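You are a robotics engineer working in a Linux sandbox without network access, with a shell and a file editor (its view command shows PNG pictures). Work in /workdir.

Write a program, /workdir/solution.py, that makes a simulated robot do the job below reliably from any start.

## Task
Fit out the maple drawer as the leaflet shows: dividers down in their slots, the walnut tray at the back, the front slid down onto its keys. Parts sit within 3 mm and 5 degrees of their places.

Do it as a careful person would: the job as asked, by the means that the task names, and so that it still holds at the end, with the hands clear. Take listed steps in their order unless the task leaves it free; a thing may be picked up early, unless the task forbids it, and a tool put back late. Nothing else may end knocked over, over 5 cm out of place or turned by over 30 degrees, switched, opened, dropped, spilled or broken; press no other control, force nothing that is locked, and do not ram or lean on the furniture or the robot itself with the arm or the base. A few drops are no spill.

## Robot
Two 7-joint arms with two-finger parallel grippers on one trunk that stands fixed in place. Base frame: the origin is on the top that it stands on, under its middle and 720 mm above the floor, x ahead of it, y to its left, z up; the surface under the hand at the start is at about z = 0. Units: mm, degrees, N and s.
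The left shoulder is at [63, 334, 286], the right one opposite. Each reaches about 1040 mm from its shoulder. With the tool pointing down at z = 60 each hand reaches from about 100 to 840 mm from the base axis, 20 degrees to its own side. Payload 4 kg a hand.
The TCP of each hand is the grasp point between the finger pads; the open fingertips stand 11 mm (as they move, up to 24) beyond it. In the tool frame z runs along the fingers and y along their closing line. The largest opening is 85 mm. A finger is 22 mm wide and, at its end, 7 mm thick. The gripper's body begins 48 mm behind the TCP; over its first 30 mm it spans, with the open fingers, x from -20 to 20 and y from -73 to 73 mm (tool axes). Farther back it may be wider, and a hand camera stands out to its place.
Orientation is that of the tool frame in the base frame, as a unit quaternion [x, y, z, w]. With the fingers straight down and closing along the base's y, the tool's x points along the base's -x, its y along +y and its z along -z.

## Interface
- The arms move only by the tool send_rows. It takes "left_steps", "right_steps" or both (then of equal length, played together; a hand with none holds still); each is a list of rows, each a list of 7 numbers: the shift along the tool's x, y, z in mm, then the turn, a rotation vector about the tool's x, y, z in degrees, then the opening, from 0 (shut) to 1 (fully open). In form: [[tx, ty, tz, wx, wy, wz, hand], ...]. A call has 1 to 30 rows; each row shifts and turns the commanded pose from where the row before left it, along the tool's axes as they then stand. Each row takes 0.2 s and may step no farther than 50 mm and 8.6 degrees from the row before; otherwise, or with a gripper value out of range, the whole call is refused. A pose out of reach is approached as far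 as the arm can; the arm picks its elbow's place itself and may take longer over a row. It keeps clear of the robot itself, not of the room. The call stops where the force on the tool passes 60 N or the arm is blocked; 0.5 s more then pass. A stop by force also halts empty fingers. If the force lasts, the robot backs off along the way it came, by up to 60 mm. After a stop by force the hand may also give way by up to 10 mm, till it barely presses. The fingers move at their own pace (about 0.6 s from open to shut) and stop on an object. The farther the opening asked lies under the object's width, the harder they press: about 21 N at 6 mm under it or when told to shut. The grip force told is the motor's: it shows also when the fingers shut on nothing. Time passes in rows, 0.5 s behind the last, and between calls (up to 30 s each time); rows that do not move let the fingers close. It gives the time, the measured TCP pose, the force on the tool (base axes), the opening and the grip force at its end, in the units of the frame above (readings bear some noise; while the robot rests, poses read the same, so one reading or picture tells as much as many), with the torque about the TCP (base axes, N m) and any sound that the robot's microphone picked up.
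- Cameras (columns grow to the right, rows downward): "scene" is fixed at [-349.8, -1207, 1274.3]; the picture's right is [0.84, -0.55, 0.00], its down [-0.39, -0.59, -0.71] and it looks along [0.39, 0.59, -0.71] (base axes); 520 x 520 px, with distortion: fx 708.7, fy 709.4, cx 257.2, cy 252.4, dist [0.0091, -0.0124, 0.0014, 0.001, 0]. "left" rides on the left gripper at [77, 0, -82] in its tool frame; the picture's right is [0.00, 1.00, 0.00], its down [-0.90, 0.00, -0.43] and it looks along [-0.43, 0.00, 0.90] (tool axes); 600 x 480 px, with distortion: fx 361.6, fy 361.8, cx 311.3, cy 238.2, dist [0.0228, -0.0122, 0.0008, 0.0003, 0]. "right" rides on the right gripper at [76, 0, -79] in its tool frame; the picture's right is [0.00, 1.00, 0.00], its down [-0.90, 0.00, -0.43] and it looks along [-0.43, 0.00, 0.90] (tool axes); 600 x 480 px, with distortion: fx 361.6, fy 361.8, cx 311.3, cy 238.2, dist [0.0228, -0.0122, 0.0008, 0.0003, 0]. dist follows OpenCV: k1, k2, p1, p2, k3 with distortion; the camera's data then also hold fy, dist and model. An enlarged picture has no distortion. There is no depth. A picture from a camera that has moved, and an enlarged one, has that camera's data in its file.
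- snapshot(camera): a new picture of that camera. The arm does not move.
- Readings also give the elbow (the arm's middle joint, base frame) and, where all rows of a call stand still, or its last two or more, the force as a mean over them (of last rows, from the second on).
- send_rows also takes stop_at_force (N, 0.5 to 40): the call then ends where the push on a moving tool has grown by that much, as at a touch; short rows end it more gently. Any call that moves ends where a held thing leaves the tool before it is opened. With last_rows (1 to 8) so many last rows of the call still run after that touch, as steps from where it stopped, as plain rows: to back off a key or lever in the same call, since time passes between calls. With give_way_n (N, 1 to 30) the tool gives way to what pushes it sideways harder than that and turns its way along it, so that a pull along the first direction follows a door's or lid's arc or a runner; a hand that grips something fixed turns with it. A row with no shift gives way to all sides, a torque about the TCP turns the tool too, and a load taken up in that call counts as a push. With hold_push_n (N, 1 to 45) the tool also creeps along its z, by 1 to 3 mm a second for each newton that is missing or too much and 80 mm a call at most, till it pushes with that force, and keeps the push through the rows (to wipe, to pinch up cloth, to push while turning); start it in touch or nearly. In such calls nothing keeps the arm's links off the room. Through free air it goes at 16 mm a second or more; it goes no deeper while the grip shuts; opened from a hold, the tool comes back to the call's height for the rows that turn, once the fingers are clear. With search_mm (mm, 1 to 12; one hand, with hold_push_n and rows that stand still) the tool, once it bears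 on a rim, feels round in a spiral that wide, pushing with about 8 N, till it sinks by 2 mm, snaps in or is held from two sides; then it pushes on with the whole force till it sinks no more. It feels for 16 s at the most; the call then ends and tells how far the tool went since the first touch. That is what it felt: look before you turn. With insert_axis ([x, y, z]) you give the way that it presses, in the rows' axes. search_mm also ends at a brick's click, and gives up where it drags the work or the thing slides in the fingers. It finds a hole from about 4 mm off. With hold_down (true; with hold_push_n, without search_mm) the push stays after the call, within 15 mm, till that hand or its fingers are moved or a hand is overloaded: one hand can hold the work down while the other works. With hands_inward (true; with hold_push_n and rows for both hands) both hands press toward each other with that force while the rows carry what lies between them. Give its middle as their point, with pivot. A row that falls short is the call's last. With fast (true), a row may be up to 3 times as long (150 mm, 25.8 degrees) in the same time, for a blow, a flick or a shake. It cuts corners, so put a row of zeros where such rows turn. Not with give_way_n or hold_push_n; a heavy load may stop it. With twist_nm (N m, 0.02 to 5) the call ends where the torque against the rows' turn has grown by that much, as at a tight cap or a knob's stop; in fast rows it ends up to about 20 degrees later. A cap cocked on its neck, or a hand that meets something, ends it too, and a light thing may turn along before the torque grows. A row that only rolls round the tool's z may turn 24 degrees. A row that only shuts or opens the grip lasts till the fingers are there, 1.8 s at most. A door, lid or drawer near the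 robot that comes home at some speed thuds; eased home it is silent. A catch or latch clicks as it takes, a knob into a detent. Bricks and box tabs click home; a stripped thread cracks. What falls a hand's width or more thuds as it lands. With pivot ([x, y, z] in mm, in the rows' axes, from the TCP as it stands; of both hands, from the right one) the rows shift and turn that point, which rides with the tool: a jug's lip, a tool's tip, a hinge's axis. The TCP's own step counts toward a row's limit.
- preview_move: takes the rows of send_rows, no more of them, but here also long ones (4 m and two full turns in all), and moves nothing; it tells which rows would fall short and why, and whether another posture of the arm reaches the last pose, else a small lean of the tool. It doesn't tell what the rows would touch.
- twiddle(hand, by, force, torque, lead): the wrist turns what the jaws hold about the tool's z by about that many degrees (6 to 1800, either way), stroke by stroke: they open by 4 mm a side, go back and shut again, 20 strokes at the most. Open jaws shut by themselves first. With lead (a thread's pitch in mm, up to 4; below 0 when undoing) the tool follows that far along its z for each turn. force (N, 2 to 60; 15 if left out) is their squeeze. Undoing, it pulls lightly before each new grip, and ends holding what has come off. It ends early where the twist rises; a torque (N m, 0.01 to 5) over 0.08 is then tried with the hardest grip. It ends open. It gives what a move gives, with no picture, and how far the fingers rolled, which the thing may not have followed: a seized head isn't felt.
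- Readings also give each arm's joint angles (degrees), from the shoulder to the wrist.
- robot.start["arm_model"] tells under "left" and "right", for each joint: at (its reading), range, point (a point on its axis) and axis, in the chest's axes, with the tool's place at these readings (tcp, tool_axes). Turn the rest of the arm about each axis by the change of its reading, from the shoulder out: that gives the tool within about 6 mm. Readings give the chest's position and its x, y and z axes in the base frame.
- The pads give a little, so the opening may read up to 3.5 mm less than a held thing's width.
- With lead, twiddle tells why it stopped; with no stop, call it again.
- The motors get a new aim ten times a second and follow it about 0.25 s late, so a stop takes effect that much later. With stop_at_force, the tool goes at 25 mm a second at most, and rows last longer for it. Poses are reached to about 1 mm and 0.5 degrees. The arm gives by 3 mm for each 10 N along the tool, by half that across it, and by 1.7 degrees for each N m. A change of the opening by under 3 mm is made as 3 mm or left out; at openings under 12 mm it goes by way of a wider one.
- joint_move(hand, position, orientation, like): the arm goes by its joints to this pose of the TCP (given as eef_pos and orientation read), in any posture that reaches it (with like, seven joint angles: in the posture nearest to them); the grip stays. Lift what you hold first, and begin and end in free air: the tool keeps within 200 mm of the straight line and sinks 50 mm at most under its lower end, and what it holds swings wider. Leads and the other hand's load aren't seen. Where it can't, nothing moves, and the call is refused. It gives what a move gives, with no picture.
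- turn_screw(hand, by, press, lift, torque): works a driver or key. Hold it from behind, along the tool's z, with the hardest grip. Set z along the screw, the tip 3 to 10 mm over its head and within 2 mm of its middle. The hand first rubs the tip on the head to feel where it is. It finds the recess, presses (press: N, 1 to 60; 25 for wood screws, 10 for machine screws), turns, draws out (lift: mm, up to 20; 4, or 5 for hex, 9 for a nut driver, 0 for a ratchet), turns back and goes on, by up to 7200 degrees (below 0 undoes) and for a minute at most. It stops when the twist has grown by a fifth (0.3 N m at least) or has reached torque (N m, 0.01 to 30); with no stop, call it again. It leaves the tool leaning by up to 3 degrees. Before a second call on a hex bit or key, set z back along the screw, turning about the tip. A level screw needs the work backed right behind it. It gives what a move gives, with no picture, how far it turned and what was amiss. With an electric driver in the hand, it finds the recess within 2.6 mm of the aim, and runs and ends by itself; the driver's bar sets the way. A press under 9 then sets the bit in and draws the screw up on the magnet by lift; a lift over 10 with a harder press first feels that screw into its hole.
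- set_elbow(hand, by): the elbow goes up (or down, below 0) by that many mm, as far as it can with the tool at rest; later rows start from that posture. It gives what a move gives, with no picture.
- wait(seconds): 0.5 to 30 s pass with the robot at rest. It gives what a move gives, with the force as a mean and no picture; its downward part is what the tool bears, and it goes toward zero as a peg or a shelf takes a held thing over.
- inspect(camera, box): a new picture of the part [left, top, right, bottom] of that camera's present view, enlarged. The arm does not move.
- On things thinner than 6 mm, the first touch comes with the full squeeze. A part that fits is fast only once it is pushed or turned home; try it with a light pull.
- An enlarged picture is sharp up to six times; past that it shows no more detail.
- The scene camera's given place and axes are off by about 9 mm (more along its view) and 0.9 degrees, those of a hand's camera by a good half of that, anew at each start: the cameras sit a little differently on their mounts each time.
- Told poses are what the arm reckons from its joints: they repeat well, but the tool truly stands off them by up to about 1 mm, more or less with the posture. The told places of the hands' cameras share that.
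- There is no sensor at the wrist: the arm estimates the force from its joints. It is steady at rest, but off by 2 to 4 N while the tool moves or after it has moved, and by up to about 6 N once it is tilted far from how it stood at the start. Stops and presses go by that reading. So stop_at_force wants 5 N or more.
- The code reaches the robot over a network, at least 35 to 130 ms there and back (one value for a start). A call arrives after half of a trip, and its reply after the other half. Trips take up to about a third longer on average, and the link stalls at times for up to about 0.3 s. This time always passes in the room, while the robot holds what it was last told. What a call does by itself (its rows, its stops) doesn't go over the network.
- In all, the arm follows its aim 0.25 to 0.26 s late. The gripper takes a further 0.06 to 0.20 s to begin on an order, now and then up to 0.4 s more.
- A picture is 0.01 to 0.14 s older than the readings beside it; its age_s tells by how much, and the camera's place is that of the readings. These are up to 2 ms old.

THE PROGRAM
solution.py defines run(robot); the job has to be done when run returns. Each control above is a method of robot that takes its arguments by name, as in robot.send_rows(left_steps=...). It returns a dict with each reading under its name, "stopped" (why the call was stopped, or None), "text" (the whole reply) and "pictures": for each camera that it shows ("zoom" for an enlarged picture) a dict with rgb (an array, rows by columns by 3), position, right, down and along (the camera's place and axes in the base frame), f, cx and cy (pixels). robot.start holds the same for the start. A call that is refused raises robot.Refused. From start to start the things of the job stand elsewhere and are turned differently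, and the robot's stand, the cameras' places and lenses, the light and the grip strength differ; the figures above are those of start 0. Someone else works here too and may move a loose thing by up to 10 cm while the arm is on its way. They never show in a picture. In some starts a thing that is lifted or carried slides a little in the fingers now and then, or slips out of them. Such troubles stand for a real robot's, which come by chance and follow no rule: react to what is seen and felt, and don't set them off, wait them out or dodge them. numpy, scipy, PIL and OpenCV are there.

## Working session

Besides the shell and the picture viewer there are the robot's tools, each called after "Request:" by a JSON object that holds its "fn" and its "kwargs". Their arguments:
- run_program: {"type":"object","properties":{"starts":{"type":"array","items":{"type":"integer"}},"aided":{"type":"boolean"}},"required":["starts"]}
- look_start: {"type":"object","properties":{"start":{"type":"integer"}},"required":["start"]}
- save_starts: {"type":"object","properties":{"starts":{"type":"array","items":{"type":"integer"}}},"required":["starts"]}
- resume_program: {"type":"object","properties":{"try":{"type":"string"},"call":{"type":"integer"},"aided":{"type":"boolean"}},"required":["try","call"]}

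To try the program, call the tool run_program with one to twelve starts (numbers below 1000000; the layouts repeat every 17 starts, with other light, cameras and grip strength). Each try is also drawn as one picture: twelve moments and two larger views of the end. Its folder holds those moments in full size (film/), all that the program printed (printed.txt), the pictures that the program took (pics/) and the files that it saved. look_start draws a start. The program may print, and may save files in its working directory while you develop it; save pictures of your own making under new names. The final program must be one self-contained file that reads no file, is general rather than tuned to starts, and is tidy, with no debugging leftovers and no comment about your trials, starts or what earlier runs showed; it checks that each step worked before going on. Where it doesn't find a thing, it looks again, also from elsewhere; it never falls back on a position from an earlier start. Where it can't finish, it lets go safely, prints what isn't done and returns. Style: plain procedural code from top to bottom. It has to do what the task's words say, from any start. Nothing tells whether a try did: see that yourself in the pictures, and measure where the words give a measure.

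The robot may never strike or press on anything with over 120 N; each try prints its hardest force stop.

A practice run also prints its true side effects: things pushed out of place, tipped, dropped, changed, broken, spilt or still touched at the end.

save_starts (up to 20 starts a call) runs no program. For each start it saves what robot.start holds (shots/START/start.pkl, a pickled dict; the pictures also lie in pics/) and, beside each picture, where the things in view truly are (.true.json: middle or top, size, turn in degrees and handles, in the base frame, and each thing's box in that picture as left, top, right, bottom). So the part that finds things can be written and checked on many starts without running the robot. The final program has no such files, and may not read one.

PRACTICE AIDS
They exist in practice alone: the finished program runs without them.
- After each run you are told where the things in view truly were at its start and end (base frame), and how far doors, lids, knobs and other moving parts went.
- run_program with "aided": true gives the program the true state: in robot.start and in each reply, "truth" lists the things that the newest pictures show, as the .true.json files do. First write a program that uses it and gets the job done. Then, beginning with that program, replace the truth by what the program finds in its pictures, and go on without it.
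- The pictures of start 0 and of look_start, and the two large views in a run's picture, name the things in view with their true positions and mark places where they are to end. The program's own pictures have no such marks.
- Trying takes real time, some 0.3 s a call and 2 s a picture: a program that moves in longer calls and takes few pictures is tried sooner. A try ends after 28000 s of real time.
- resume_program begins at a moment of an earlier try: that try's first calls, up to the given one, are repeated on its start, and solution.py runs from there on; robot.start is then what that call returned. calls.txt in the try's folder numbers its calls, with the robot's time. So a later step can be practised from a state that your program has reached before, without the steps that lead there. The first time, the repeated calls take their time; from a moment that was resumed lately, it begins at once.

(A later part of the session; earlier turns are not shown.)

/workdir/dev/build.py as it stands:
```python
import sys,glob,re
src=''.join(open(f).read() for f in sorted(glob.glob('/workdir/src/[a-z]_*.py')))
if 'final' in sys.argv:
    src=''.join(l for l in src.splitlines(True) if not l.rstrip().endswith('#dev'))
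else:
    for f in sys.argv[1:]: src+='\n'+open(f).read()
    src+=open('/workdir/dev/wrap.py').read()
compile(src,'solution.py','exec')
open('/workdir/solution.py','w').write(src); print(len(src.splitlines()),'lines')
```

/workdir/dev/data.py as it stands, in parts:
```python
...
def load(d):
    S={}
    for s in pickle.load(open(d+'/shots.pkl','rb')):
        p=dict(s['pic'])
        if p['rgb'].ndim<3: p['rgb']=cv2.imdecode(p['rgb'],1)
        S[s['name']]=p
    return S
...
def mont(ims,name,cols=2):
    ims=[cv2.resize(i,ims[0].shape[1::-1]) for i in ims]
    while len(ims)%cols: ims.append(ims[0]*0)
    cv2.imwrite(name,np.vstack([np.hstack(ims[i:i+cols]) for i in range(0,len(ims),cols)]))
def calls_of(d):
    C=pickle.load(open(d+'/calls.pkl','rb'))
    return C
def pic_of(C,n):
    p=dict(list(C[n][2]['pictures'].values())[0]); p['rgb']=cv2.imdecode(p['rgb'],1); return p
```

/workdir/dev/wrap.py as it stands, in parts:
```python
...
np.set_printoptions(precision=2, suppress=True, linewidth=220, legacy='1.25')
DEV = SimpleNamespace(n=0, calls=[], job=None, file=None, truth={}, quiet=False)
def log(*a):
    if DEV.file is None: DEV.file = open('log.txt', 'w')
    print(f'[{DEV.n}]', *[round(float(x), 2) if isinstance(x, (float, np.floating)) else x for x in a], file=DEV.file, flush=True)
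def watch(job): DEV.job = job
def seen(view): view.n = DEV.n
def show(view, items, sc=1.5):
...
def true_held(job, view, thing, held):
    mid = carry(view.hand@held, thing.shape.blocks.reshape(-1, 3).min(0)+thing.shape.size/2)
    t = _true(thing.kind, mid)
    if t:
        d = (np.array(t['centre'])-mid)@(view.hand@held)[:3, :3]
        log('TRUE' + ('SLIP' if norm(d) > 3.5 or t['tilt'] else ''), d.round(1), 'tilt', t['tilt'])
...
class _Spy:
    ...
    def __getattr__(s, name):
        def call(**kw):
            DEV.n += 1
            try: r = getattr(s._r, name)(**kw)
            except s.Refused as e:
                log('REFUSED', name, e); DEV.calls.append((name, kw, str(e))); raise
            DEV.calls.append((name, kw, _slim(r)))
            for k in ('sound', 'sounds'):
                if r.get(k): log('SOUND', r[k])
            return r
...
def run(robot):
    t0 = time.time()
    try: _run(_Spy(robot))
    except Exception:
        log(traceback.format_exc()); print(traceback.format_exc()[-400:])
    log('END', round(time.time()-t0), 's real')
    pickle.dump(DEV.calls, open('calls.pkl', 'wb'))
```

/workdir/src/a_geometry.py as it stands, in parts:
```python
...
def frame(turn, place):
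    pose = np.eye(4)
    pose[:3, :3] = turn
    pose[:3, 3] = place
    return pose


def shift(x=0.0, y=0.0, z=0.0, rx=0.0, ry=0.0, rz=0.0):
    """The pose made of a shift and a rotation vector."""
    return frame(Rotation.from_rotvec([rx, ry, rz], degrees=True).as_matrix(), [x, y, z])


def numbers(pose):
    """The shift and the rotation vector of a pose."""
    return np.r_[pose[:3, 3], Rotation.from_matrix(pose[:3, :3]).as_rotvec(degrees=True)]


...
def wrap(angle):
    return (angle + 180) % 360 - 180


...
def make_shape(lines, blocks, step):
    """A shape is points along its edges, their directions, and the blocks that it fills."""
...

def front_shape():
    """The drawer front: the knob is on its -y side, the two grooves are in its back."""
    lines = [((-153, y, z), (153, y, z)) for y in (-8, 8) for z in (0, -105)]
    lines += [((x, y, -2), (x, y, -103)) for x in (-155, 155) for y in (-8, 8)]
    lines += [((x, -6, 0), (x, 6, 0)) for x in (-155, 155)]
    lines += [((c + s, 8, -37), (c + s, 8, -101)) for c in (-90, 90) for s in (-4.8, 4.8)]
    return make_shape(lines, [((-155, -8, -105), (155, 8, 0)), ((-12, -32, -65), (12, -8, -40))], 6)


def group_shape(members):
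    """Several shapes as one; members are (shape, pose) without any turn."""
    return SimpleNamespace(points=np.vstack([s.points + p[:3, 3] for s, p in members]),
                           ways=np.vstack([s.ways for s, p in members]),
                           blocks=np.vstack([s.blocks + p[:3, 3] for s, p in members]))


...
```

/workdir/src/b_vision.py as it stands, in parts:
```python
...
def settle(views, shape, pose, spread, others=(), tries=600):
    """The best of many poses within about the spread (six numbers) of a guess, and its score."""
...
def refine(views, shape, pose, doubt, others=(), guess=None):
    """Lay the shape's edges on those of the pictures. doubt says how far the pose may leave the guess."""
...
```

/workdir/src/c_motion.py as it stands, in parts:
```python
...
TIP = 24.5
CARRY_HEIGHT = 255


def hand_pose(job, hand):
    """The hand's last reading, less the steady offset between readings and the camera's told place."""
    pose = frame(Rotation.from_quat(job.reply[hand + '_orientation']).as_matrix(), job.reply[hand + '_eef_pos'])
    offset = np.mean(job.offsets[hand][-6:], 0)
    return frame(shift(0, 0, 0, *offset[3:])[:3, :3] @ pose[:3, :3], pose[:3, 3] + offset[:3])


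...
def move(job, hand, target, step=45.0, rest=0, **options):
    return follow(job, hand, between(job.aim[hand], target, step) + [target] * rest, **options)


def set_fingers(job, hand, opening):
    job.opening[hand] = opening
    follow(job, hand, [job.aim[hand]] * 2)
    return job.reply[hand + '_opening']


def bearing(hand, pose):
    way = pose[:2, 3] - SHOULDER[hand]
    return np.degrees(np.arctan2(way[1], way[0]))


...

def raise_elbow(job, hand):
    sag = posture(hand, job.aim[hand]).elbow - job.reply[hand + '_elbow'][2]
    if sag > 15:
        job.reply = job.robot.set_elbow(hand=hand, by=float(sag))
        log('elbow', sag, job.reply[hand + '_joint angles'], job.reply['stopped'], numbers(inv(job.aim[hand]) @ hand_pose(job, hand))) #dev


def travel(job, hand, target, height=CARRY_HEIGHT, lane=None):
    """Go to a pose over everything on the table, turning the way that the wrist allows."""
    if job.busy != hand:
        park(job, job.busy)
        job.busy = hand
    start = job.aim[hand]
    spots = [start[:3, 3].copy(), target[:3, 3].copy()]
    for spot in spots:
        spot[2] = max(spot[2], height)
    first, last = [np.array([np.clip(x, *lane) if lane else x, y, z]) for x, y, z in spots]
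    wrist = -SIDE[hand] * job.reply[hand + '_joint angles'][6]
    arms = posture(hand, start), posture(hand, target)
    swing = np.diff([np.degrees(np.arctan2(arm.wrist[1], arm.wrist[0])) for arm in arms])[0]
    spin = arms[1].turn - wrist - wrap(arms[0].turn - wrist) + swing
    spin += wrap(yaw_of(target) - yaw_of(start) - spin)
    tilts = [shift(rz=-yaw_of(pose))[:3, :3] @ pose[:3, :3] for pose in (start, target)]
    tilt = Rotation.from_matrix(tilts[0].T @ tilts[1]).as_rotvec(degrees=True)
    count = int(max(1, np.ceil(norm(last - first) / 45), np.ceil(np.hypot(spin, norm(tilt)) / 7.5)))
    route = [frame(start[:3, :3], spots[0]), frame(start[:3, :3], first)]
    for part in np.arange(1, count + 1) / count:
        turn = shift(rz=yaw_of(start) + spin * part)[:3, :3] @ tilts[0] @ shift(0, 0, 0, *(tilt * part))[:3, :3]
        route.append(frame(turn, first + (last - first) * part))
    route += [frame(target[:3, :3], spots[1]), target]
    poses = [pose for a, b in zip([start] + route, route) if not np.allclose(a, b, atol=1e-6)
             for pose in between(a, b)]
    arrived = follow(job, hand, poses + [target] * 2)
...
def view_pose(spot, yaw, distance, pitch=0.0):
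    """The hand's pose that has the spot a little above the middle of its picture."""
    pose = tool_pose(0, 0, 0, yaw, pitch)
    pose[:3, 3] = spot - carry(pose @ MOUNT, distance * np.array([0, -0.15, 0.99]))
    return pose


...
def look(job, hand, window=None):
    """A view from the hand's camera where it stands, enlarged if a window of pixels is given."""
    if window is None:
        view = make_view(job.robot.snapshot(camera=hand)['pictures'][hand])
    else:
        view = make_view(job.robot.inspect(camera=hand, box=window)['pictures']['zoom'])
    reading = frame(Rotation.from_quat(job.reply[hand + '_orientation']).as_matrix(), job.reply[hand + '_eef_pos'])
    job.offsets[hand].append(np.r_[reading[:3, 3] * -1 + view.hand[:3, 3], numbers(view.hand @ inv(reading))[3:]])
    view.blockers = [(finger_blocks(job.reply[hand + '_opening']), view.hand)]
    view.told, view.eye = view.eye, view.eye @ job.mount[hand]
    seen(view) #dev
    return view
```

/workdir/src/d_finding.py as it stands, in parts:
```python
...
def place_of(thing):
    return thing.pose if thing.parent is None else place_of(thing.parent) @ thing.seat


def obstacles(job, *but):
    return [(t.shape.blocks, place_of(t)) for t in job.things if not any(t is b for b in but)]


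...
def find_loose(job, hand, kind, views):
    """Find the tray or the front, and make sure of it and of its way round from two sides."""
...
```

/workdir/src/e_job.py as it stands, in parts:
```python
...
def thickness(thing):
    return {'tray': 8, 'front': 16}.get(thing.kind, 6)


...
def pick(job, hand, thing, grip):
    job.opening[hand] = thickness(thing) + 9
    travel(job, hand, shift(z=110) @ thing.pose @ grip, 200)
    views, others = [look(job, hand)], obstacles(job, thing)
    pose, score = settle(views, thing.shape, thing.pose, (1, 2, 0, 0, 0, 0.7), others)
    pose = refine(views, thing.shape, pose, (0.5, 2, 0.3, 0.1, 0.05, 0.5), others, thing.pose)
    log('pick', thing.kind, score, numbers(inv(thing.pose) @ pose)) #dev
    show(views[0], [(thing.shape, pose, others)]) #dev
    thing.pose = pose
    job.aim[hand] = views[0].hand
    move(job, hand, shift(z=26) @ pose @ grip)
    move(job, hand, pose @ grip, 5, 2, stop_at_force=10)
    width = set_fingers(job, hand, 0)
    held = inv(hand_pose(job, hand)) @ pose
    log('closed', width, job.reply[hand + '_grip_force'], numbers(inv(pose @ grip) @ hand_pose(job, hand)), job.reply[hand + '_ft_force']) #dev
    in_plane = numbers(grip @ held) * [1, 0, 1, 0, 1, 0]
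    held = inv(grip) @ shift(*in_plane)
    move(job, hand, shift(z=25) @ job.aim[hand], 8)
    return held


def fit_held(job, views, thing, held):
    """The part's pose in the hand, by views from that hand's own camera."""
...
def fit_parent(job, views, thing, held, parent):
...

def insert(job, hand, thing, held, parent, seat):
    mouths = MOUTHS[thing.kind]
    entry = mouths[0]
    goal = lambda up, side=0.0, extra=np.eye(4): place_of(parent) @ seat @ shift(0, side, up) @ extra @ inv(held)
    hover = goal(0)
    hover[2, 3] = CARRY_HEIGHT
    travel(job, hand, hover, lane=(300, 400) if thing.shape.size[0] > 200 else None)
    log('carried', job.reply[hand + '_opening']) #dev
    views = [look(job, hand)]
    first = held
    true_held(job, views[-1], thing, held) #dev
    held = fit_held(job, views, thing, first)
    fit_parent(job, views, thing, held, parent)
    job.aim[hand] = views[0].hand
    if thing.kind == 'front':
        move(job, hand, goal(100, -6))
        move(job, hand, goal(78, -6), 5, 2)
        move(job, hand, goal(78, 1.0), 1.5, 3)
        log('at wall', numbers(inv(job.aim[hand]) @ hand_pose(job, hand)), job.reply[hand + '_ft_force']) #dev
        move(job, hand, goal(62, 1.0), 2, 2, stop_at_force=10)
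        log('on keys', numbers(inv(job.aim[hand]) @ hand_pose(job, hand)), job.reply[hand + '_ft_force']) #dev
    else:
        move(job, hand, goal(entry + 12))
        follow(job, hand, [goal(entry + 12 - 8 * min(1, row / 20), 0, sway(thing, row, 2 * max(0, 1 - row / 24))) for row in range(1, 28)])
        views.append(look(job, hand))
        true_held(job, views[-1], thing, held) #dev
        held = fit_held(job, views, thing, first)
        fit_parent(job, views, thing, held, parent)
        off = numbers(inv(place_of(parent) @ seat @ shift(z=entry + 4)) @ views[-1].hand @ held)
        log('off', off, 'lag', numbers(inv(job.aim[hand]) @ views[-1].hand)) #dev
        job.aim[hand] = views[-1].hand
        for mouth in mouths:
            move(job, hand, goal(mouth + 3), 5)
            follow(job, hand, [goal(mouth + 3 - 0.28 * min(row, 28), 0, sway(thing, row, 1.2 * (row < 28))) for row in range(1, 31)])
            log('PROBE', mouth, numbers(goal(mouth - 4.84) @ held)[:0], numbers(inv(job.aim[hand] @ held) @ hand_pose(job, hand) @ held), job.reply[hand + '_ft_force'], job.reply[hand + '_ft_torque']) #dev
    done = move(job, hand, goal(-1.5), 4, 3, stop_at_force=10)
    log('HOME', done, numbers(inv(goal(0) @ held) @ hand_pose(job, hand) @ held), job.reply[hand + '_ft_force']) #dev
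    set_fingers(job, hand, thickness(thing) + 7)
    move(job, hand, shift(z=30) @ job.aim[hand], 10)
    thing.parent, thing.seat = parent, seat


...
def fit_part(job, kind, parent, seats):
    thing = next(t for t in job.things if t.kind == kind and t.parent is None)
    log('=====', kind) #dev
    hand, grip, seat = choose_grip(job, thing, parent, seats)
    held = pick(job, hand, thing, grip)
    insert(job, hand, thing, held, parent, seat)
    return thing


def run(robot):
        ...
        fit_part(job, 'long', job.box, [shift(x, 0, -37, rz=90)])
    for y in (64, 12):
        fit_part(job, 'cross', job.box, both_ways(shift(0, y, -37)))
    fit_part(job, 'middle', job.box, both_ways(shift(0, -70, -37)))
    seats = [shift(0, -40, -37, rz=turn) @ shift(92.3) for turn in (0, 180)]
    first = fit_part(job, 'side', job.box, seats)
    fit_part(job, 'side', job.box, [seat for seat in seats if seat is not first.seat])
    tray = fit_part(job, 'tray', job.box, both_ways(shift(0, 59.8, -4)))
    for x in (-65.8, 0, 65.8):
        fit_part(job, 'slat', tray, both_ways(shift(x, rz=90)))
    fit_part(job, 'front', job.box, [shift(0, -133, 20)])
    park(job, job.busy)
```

View /tmp/m.jpg

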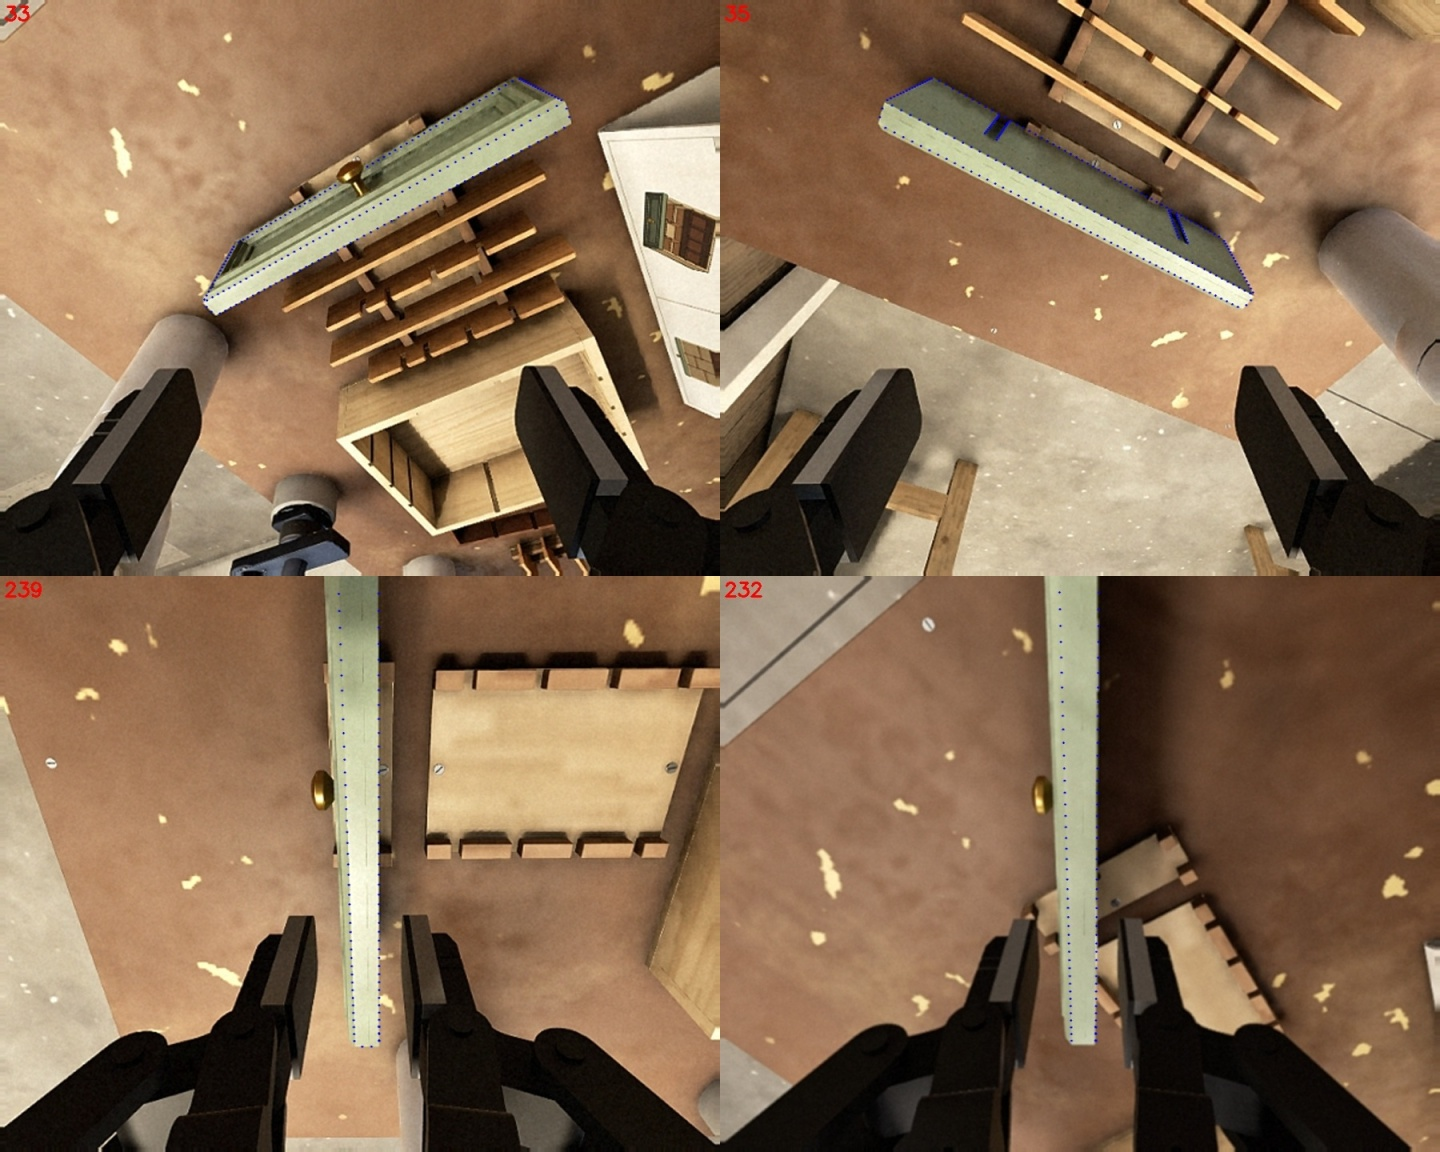

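```bash
cd /workdir; python3 - <<'E'
exec(open('dev/data.py').read())
C=calls_of('runs/011_start9'); D=calls_of('runs/011_start14')
def crop(C,n,x,y,w=100,h=75):
    im=pic_of(C,n)['rgb'][:,:,::-1]
    return cv2.resize(im[y:y+h,x:x+w],None,fx=6,fy=6,interpolation=cv2.INTER_CUBIC)
mont([crop(C,33,390,50),crop(C,33,160,195),crop(C,239,250,330),crop(D,232,250,330)],'/tmp/m.jpg')
E
ls runs/00[2-7]*/pics | grep -c zoom
```

```text
292
```

View /tmp/m.jpg

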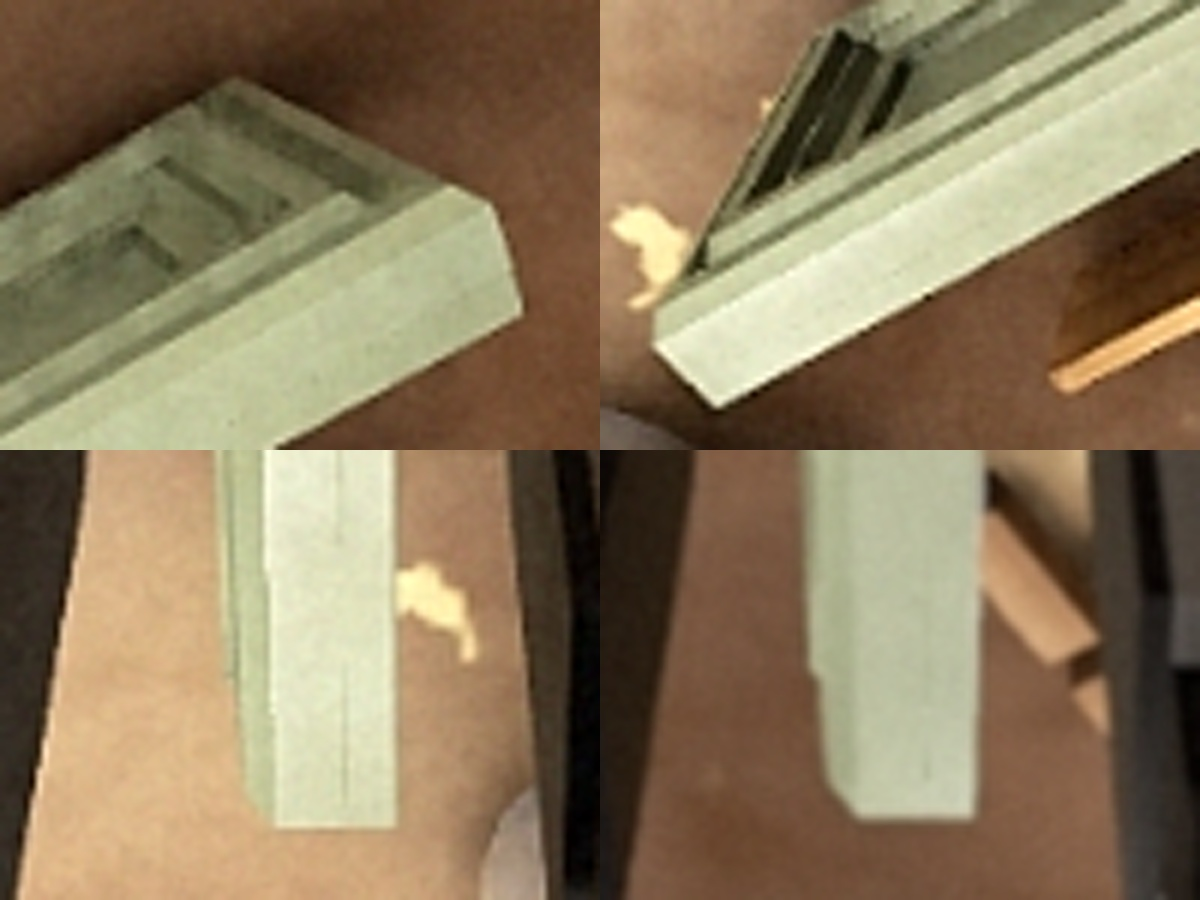

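```bash
cd /workdir; grep "=====\|PROBE\|HOME\| off " runs/011_start9/log.txt | head -36 | cut -c1-120; grep "=====\|PROBE\|HOME" runs/011_start14/log.txt | cut -c1-110 | head -44
```

```text
[43] box off by [-0.65  3.08 -0.24 -0.   -0.    0.16] 0.64
[43] ===== long
[54] off [ 0.44  0.15  0.29 -0.27 -0.17  0.02] lag [ 0.35 -0.29 -0.15 -0.32  0.19 -0.03]
[56] PROBE 77 [] [ 0.73  0.45 -1.51  0.2   0.04  0.  ] [-0.3, -0.9, 1.2] [0.18, -0.1, 0.09]
[57] HOME True [ 0.77  0.09 -0.75  0.2   0.04  0.  ] [1.4, -1.2, 5.7]
[59] ===== long
[70] off [-0.14  0.45  0.16  0.31 -0.16  0.39] lag [ 0.12 -0.36 -0.27  0.31  0.11 -0.43]
[72] PROBE 77 [] [ 0.68  0.47 -0.78 -0.06  0.08 -0.28] [2.4, -1.1, 0.2] [0.05, 0.05, 0.29]
[73] HOME True [ 0.5   0.2  -0.42  0.02 -0.01 -0.28] [-1.8, -1.7, 7.4]
[75] ===== cross
[86] off [-0.06  0.8   0.24 -0.01 -0.17  0.  ] lag [ 0.11 -0.8  -0.34  0.01  0.15  0.01]
[88] PROBE 77 [] [ 0.11 -0.08 -1.27  0.21  0.26 -0.2 ] [0.3, -1.6, 0.0] [0.2, 0.05, 0.11]
[90] PROBE 20 [] [ 0.64  0.76 -1.77 -0.02  0.38 -0.08] [-0.2, -0.9, -0.6] [0.13, -0.14, 0.18]
[91] HOME True [ 0.47  0.61 -0.61  0.1   0.15 -0.2 ] [-0.3, -1.0, 4.7]
[93] ===== cross
[104] off [-0.04  0.28  0.6   0.24  0.03  0.35] lag [-0.04 -0.55 -0.58  0.23  0.02 -0.13]
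[106] PROBE 77 [] [-0.12  0.55 -1.16 -0.1   0.18 -0.09] [1.3, -2.5, -1.2] [0.65, -0.03, -0.13]
[108] PROBE 20 [] [ 0.04  0.24 -1.47  0.02 -0.05  0.02] [-0.1, -1.4, -0.2] [0.04, -0.19, 0.01]
[109] HOME False [ 0.36  0.06  5.39  0.02 -0.16  0.14] [-1.2, -0.1, -0.5]
[111] ===== middle
[122] off [-0.24  0.17  0.17 -0.1   0.17 -0.19] lag [ 0.09 -0.18  0.13 -0.08 -0.15  0.27]
[124] PROBE 40 [] [-0.21 -0.03  0.08  0.01  0.19  0.42] [-0.3, 0.3, 0.8] [0.03, 0.05, 0.0]
[126] PROBE 20 [] [-0.18  0.25  0.58 -0.11  0.08  0.41] [1.4, -0.4, 1.0] [0.22, 0.06, -0.06]
[127] HOME True [ 0.23 -0.27 -0.36 -0.22  0.08  0.4 ] [-1.1, -0.2, 5.4]
[129] ===== side
[140] off [ 1.9  -0.4   0.51  0.17 -0.04 -0.72] lag [ 1.74  0.79 -0.7   0.1   0.05  0.55]
[142] PROBE 77 [] [ 0.36  0.42 -0.18 -0.28  0.16  0.4 ] [1.0, -1.4, 0.1] [0.31, 0.03, 0.05]
[144] PROBE 40 [] [ 0.59  0.23  0.32 -0.28  0.04  0.28] [1.7, -1.8, 1.2] [0.37, 0.2, -0.01]
[146] PROBE 20 [] [ 1.31  0.35  0.13 -0.05 -0.07  0.29] [2.9, -1.7, 2.7] [0.36, -0.19, 0.13]
[147] HOME True [ 1.    0.05 -0.32 -0.16  0.04  0.29] [3.1, -1.2, 3.1]
[149] ===== side
[160] off [ 0.61  1.   -0.15 -0.05 -0.04  0.06] lag [ 0.54 -0.48  0.09  0.02  0.05  0.05]
[162] PROBE 77 [] [-0.16 -0.72  0.24  0.02  0.13  0.3 ] [-1.2, -1.2, 0.1] [0.35, -0.51, 0.13]
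[164] PROBE 40 [] [ 0.71 -0.08  0.33 -0.12  0.25  0.52] [1.5, -1.5, 0.2] [0.29, 0.0, 0.14]
[166] PROBE 20 [] [ 0.29 -0.72 -0.16 -0.11  0.25  0.41] [0.5, -2.3, -0.4] [0.45, -0.18, 0.06]
[167] HOME True [-0.22 -0.65 -0.51 -0.22  0.37  0.4 ] [1.3, -0.3, 2.3]
[37] ===== long
[50] PROBE 77 [] [ 0.52  0.12 -0.12 -0.17  0.27 -0.17] [-0.1, -1.6, -0.7] [0.25, 0.33, 0.11]
[51] HOME False [ 0.83 -0.08  3.44 -0.11  0.02 -0.17] [-0.9, 0.0, 1.5]
[53] ===== long
[66] PROBE 77 [] [ 0.91  0.47 -0.47 -0.18  0.35  0.17] [-1.9, -0.2, -0.8] [-0.04, 0.08, -0.25]
[67] HOME False [ 0.57  0.37  4.39 -0.26  0.44  0.25] [0.1, -1.1, 0.6]
[69] ===== cross
[82] PROBE 77 [] [ 0.94  0.27 -0.11 -0.12  0.12 -0.13] [0.8, -3.7, 1.2] [0.18, -0.04, -0.04]
[84] PROBE 20 [] [ 0.41  0.11 -0.81 -0.    0.11  0.1 ] [0.1, -0.8, 0.9] [-0.1, 0.04, 0.02]
[85] HOME True [ 0.22  0.1  -0.75 -0.01 -0.   -0.01] [-2.1, -0.6, 5.0]
[87] ===== cross
[100] PROBE 77 [] [ 0.19  0.13 -0.69 -0.11 -0.31 -0.22] [-1.0, -0.3, 1.1] [-0.02, -0.13, -0.02]
[102] PROBE 20 [] [ 1.03  0.07 -0.79 -0.22 -0.19 -0.22] [-0.5, -0.9, 1.0] [-0.02, 0.14, 0.01]
[103] HOME True [ 0.76 -0.29 -0.43 -0.11 -0.2  -0.22] [0.8, -2.0, 4.2]
[105] ===== middle
[118] PROBE 40 [] [ 0.01  0.22 -0.76 -0.05  0.21  0.29] [-0.7, 0.8, 0.4] [-0.02, 0.08, -0.06]
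[120] PROBE 20 [] [ 0.92  0.69 -1.67 -0.18 -0.01  0.29] [-0.9, -1.1, 1.5] [-0.02, 0.17, -0.04]
[121] HOME False [ 0.92  0.71  0.19 -0.07 -0.02  0.29] [-0.3, -0.1, 4.1]
[123] ===== side
[136] PROBE 77 [] [ 0.31  0.36 -1.49  0.04  0.17 -0.14] [-1.1, -1.4, 1.7] [-0.01, 0.04, -0.01]
[138] PROBE 40 [] [-0.05  1.05 -1.98  0.02 -0.06 -0.14] [-2.3, -1.7, 0.3] [0.08, -0.04, 0.08]
[140] PROBE 20 [] [ 0.14  1.6  -2.58 -0.31  0.08 -0.25] [1.5, -1.2, 1.3] [-0.14, 0.22, -0.08]
[141] HOME False [ 0.37  1.37  1.27 -0.16  0.53 -0.25] [-0.4, 0.6, 2.3]
[143] ===== side
[156] PROBE 77 [] [ 0.08 -0.08  0.47  0.14  0.03  0.01] [-0.6, 0.5, -0.1] [-0.08, 0.07, -0.24]
[158] PROBE 40 [] [ 0.04  0.    0.97  0.15  0.03 -0.1 ] [-0.1, -0.8, -2.1] [0.08, -0.02, -0.06]
[160] PROBE 20 [] [0.15 0.36 0.86 0.38 0.12 0.02] [-0.4, -1.7, 0.6] [0.35, -0.06, -0.1]
[161] HOME True [-0.29  0.26 -0.38  0.38  0.12  0.02] [-1.2, -0.6, 2.1]
[163] ===== tray
[176] PROBE 37 [] [ 0.25  1.04  0.07 -0.12  0.11 -0.14] [-0.5, 0.3, -1.7] [-0.11, 0.0, -0.06]
[177] HOME True [ 0.57  0.82 -0.07 -0.    0.1  -0.14] [-1.3, -0.8, 1.8]
[179] ===== slat
[193] PROBE 28 [] [-0.57 -0.61 -0.26 -0.22 -0.06  0.11] [0.6, -1.2, 0.0] [0.23, 0.21, -0.03]
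[194] HOME True [-0.03 -0.44  0.5  -0.13  0.02  0.11] [-2.6, -0.4, 5.4]
[196] ===== slat
[210] PROBE 28 [] [ 0.07  1.48 -1.31 -0.13 -0.11  0.18] [0.2, 1.9, -1.4] [-0.26, -0.21, 0.08]
[211] HOME False [-0.59  0.65  0.15 -0.13 -0.11  0.18] [0.3, 1.0, 1.5]
[213] ===== slat
[226] PROBE 28 [] [ 0.19  0.29 -0.25 -0.14  0.02  0.15] [0.8, 1.0, -0.1] [-0.14, -0.01, 0.0]
[227] HOME True [ 0.38  0.87 -0.28 -0.14  0.02  0.08] [-1.3, 0.0, 7.0]
[229] ===== front
[243] HOME True [ 0.24 -0.13 -2.34 -0.11  0.1   0.1 ] [-0.4, -0.8, -0.6]
```

```bash
cd /workdir; grep "TRUE\|held\|pick\|=====" runs/011_start14/log.txt | head -24 | cut -c1-130; grep "^\[[0-9]*\] \(long\|cross\) \[" runs/011_start14/log.txt; echo; grep "TRUE\|=====" runs/011_start9/log.txt | head -21 | cut -c1-60 | paste - - -;  grep "TRUE\|=====" runs/011_start14/log.txt | cut -c1-60 | paste - - -
```

```text
[37] ===== long
[39] pick long 0.71 [-0.2  -0.54  0.17 -0.01  0.    0.  ]
[45] TRUE [ 0.   1.6 -2.4] tilt 0
[45] held 0.48 [ 0.24 -0.37 -0.03  0.01  0.01  0.13] free [-0.3  -0.33 -0.73  0.    1.73  0.18]
[48] TRUESLIP [-0.9  2.1 -3.2] tilt 0
[48] held 0.53 [ 0.37 -0.39 -0.06  0.02  0.01  0.13] free [-0.39 -0.26 -1.74  0.    1.45  0.15]
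[53] ===== long
[55] pick long 0.71 [-0.15 -0.62  0.26  0.07  0.01 -0.04]
[61] TRUESLIP [ 1.   1.7 -3.3] tilt 0
[61] held 0.45 [ 0.21 -0.4  -0.02  0.01  0.    0.01] free [-0.14 -0.3  -0.    0.    3.03  0.17]
[64] TRUESLIP [-0.   1.8 -3. ] tilt 0
[64] held 0.52 [ 0.22 -0.35 -0.03  0.01  0.01 -0.02] free [-0.13 -0.27 -0.01  0.    3.13  0.14]
[69] ===== cross
[71] pick cross 0.8 [-0.1  -0.52  0.16 -0.07  0.   -0.  ]
[77] TRUESLIP [ 1.6 -0.1  1.4] tilt 1
[77] held 0.56 [ 0.03 -0.29 -0.01  0.    0.    0.19] free [ 1.53 -0.17 -0.62  0.   -0.17  0.12]
[80] TRUE [0.8 0.6 1.6] tilt 0
[80] held 0.59 [-0.   -0.23 -0.01  0.01  0.    0.15] free [-2.91 -0.1  -0.09  0.    1.09  0.09]
[87] ===== cross
[89] pick cross 0.8 [-0.17 -0.49  0.19 -0.17  0.01 -0.08]
[95] TRUESLIP [1.7 0.7 1.4] tilt 1
[95] held 0.54 [ 0.02 -0.2  -0.01  0.01  0.    0.08] free [ 4.24  0.22 -5.56  0.01 -1.32 -0.11]
[98] TRUESLIP [1.6 0.3 1.3] tilt 1
[98] held 0.58 [ 0.05 -0.18 -0.02  0.01  0.    0.07] free [ 5.61  0.1  -4.05  0.01 -1.19 -0.06]
[31] long [354.21 249.38  44.87  -0.08   0.     0.11] 0.58
[31] cross [354.12 294.38  44.81  -0.08   0.     0.11] 0.67
[31] long [354.04 339.38  44.75  -0.08   0.     0.11] 0.54
[31] cross [353.95 384.38  44.69  -0.08   0.     0.11] 0.65

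[43] ===== long	[51] TRUE [0.1 1.  0.9] tilt 0	[54] TRUE [-0.4  0.   0.9] tilt 0
[59] ===== long	[67] TRUE [-0.2  0.8  0.1] tilt 0	[70] TRUE [-0.7  0.5 -0.1] tilt 0
[75] ===== cross	[83] TRUE [-0.6 -0.8  0.6] tilt 0	[86] TRUE [-0.7 -0.7  0.8] tilt 0
[93] ===== cross	[101] TRUESLIP [ 0.  -0.7 -5.4] tilt 0	[104] TRUESLIP [-0.9 -0.8 -5.4] tilt 0
[111] ===== middle	[119] TRUE [-1.2 -0.3  1.1] tilt 0	[122] TRUE [-0.5 -1.   0.4] tilt 0
[129] ===== side	[137] TRUE [-1.2 -0.7  0.2] tilt 0	[140] TRUE [-2.2 -0.6  0.8] tilt 0
[149] ===== side	[157] TRUESLIP [ 0.7 -0.   0.4] tilt 1	[160] TRUE [0.2 0.4 0.2] tilt 0
[37] ===== long	[45] TRUE [ 0.   1.6 -2.4] tilt 0	[48] TRUESLIP [-0.9  2.1 -3.2] tilt 0
[53] ===== long	[61] TRUESLIP [ 1.   1.7 -3.3] tilt 0	[64] TRUESLIP [-0.   1.8 -3. ] tilt 0
[69] ===== cross	[77] TRUESLIP [ 1.6 -0.1  1.4] tilt 1	[80] TRUE [0.8 0.6 1.6] tilt 0
[87] ===== cross	[95] TRUESLIP [1.7 0.7 1.4] tilt 1	[98] TRUESLIP [1.6 0.3 1.3] tilt 1
[105] ===== middle	[113] TRUE [2.2 0.3 0.2] tilt 0	[116] TRUE [ 1.9 -0.1  0.6] tilt 0
[123] ===== side	[131] TRUE [ 1.6  0.2 -0.1] tilt 0	[134] TRUE [ 1.1  0.7 -0.5] tilt 0
[143] ===== side	[151] TRUE [-1.2 -0.   1.1] tilt 0	[154] TRUE [-1.2  0.3  0.5] tilt 0
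[163] ===== tray	[171] TRUESLIP [-1.5 -0.2  1.5] tilt 1	[174] TRUE [-1.2 -0.4  0.6] tilt 0
[179] ===== slat	[188] TRUESLIP [-0.   1.7  0.8] tilt 1	[191] TRUE [0.7 1.6 0.7] tilt 0
[196] ===== slat	[205] TRUE [-0.5 -0.4  0.4] tilt 0	[208] TRUE [ 0.4 -0.8  1. ] tilt 0
[213] ===== slat	[221] TRUE [ 0.6 -0.4  0.8] tilt 0	[224] TRUE [-0.3 -0.6  0.6] tilt 0
[229] ===== front	[238] TRUESLIP [-233.3 -340.9 -121.5] tilt 2	
```

```bash
cd /workdir; python3 - <<'E'
import glob,json,cv2,collections
seen=collections.Counter()
for f in glob.glob('runs/00*/pics/*zoom.png'):
    j=json.load(open(f[:-4]+'.json')); im=cv2.imread(f)
    seen[(im.shape,round(j['f']/361.6,1))]+=1
print(seen); print(j)
E
grep -h inspect runs/004_start4/calls.txt | head -3 | cut -c1-200; cat runs/011_start9/calls.txt | sed -n '172,178p' | cut -c1-200
```

```text
Counter({((479, 600, 3), 15.5): 110, ((479, 600, 3), 6.0): 25, ((479, 600, 3), 5.5): 7, ((479, 600, 3), 2.3): 5, ((520, 520, 3), 3.1): 1, ((479, 600, 3), 5.4): 1, ((479, 600, 3), 4.3): 1, ((479, 600, 3), 5.0): 1})
{'position': [379.6, -240.5, 302.9], 'right': [-1.0, 0.0049, 0.0036], 'down': [0.004, 0.0806, 0.9968], 'along': [0.0045, 0.9968, -0.0806], 'f': 836.6, 'cx': 298.4, 'cy': 37.7, 'age_s': 0.076}
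4 2.9 s inspect
5 3.0 s inspect
6 3.1 s inspect
172 419.4 s send_rows
173 421.6 s send_rows
174 423.1 s send_rows
175 424.5 s send_rows
176 426.2 s send_rows
177 426.3 s snapshot
178 428.7 s send_rows
```

```bash
cd /workdir; python3 - <<'E'
s=open('src/a_geometry.py').read()
old=s[s.index('def front_shape'):s.index('def group_shape')]
new='''def front_shape():
    """The drawer front: the bevel, the frame and the knob are on its -y side, the grooves in its back."""
    lines = [((-153, y, z), (153, y, z)) for y in (-5, 11) for z in (0, -105)]
    lines += [((x, y, -2), (x, y, -103)) for x in (-155, 155) for y in (-5, 11)]
    lines += [((x, -3, 0), (x, 9, 0)) for x in (-155, 155)]
    lines += [((-149, -9, z), (149, -9, z)) for z in (-4, -101)] + [((x, -9, -6), (x, -9, -99)) for x in (-151, 151)]
    lines += [((c + s, 11, -37), (c + s, 11, -101)) for c in (-90, 90) for s in (-4.8, 4.8)]
    return make_shape(lines, [((-155, -5, -105), (155, 11, 0)), ((-151, -9, -101), (151, 0, -4)),
                              ((-12, -29, -65), (12, -9, -40))], 6)


'''
s=s.replace(old,new)
open('src/a_geometry.py','w').write(s)

s=open('src/c_motion.py').read()
s=s.replace("def travel(job, hand, target, height=CARRY_HEIGHT, lane=None):","def travel(job, hand, target, height=220, lane=None, step=45.0):")
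s=s.replace("CARRY_HEIGHT = 255\n","")
s=s.replace("norm(last - first) / 45)","norm(last - first) / step)")
s=s.replace("""    raise_elbow(job, hand)
    return arrived""","""    if arrived:
        raise_elbow(job, hand)
    return arrived""")
s=s.replace("""    reading = frame(Rotation.from_quat(job.reply[hand + '_orientation']).as_matrix(), job.reply[hand + '_eef_pos'])
    job.offsets""","""    reading = frame(Rotation.from_quat(job.reply[hand + '_orientation']).as_matrix(), job.reply[hand + '_eef_pos'])
    if window is None:
      job.offsets""").replace("    if window is None:\n      job.offsets","    job.offsets")
open('src/c_motion.py','w').write(s)

s=open('src/e_job.py').read()
s=s.replace("'front': 16}","'front': 22}")
s=s.replace("""    move(job, hand, shift(z=25) @ job.aim[hand], 8)
    return held
""","""    zooms(job, hand, thing, held, 'ref')
    move(job, hand, shift(z=25) @ job.aim[hand], 8)
    return held


def zooms(job, hand, thing, held, tag):
    views = [look(job, hand, w) for w in ([211, 150, 411, 310], [211, 0, 411, 160])[:1 + (thing.shape.size[0] > 200)]] if thing.kind != 'tray' else [look(job, hand)]
    true_held(job, views[-1], thing, held)
    DEV.notes.append((tag, [v.n for v in views], hand, thing.kind, held, job.mount[hand]))
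    local = [SimpleNamespace(**{**vars(v), 'eye': inv(v.hand) @ v.eye, 'blockers': [(v.blockers[0][0], np.eye(4))]})
             for v in views]
    pose, score = settle(local, thing.shape, held, (0, 1, 0, 0, 0, 0.5) if tag == 'ref' else (3, 1, 9, 0, 5, 0.5), tries=3000)
    pose = refine(local, thing.shape, pose, (3, 1, 8, 0.3, 5, 0.5), guess=held)
    log('ZOOM', tag, round(score, 2), numbers(inv(held) @ pose))
    return pose


def dropped(job, hand, thing):
    if job.reply[hand + '_opening'] > 2:
        return False
    spot = job.aim[hand][:3, 3] * [1, 1, 0] + [0, 0, 40]
    log('DROPPED', thing.kind, job.aim[hand][:3, 3])
    job.opening[hand] = 85
    numbers_ = []
    for turn, pitch in ((0, 0), (90, 0), (-90, 0), (0, 30)):
        travel(job, hand, view_pose(spot, bearing(hand, shift(*spot)) + 180 + turn, 340, pitch), 250)
        numbers_.append(look(job, hand).n)
    DEV.notes.append(('drop', numbers_, hand, thing.kind, spot, job.mount[hand], [(t.kind, place_of(t)) for t in job.things if t is not thing], job.racks))
    log('LIES', [(t['centre'], t['yaw'], t['tilt']) for t in DEV.calls[-1][2].get('truth', []) if thing.kind in t['name']])
    return True
""")
old=s[s.index("    hover = goal(0)"):s.index("    job.aim[hand] = views[0].hand\n    if thing.kind == 'front'")]
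new='''    hover = goal(0)
    hover[2, 3] += 125 + thing.shape.size[2] - (hover @ held)[2, 3]
    if dropped(job, hand, thing):
        return False
    travel(job, hand, hover, hover[2, 3], (290, 390) if thing.shape.size[0] > 200 else None, 30)
    if dropped(job, hand, thing):
        return False
    views = [look(job, hand)]
    first = held
    zoomed = zooms(job, hand, thing, held, 'carried')
    slid = numbers(inv(held) @ zoomed)
    if abs(slid[2]) > 2.5 or abs(slid[4]) > 2:
        first = held = zoomed
    held = fit_held(job, views, thing, first)
    fit_parent(job, views, thing, held, parent)
'''
s=s.replace(old,new)
s=s.replace("""        views.append(look(job, hand))
        true_held(job, views[-1], thing, held) #dev
""","""        if dropped(job, hand, thing):
            return False
        views.append(look(job, hand))
        true_held(job, views[-1], thing, held) #dev
""")
s=s.replace("""    set_fingers(job, hand, thickness(thing) + 7)
    move(job, hand, shift(z=30) @ job.aim[hand], 10)
    thing.parent, thing.seat = parent, seat
""","""    if dropped(job, hand, thing):
        return False
    set_fingers(job, hand, thickness(thing) + 7)
    move(job, hand, shift(z=30) @ job.aim[hand], 10)
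    thing.parent, thing.seat = parent, seat
    up = shift(z=90) @ job.aim[hand]
    views = []
    for side in (-60, 60):
        move(job, hand, up @ shift(y=side), rest=2)
        views.append(look(job, hand))
    others = obstacles(job, thing, parent)
    home = refine(views, parent.shape, place_of(parent), (3, 3, 1, 0.2, 0.2, 1), obstacles(job, parent))
    pose, score = settle(views, thing.shape, home @ seat, (1, 1, 4, 0, 3, 0.5), obstacles(job, thing))
    pose = refine(views, thing.shape, pose, (1, 1, 5, 0.5, 3, 0.5), obstacles(job, thing))
    log('SEATED', round(score, 2), numbers(inv(home @ seat) @ pose))
    DEV.notes.append(('seat', [v.n for v in views], hand, thing.kind, place_of(thing), job.mount[hand], [(t.kind, place_of(t)) for t in job.things if t is not thing], job.racks))
    return True
""")
s=s.replace("""        move(job, hand, goal(100, -6))
""","""        move(job, hand, goal(100, -6))
        zooms(job, hand, thing, held, 'low')
""")
s=s.replace("""    insert(job, hand, thing, held, parent, seat)
    return thing
""","""    if not insert(job, hand, thing, held, parent, seat):
        job.things.remove(thing) if False else job.things.__delitem__([t is thing for t in job.things].index(True))
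        if kind == 'tray':
            thing = find_loose(job, hand, kind, [look(job, hand)])
            if thing:
                return fit_part(job, kind, parent, seats)
            return None
    return thing
""")
s=s.replace("    log('=====', kind) #dev\n","    log('=====', kind) #dev\n    checkpoint(job) #dev\n")
s=s.replace("""    for x in (-65.8, 0, 65.8):
        fit_part""","""    for x in (-65.8, 0, 65.8) if tray else ():
        fit_part""")
s=s.replace("shift(0, -133, 20)","shift(0, -136, 20)")
open('src/e_job.py','w').write(s)

s=open('dev/wrap.py').read()
s=s.replace("truth={}, quiet=False)","truth={}, quiet=False, notes=[], points={})")
s=s.replace("def seen(view)","def checkpoint(job): DEV.points[DEV.n] = pickle.dumps(SimpleNamespace(**{k: v for k, v in vars(job).items() if k not in ('robot', 'reply')}))\ndef seen(view)")
s=s.replace("    pickle.dump(DEV.calls, open('calls.pkl', 'wb'))","    pickle.dump(DEV.calls, open('calls.pkl', 'wb')); pickle.dump((DEV.notes, DEV.points), open('notes.pkl', 'wb'))")
s=s.replace("for k in ('sound', 'sounds'):","for k in ('heard',):")
open('dev/wrap.py','w').write(s)
E
python3 dev/build.py; sed -i 's/{.box.:3,.front.:12}/{"box":3,"front":9}/' dev/data.py; grep -n front dev/data.py
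```

```text
947 lines
10:    for k in('box','tray','long','cross','middle','side','slat','front','leaflet'):
14:    return P@shift(y={"box":3,"front":9}.get(k,0))
```

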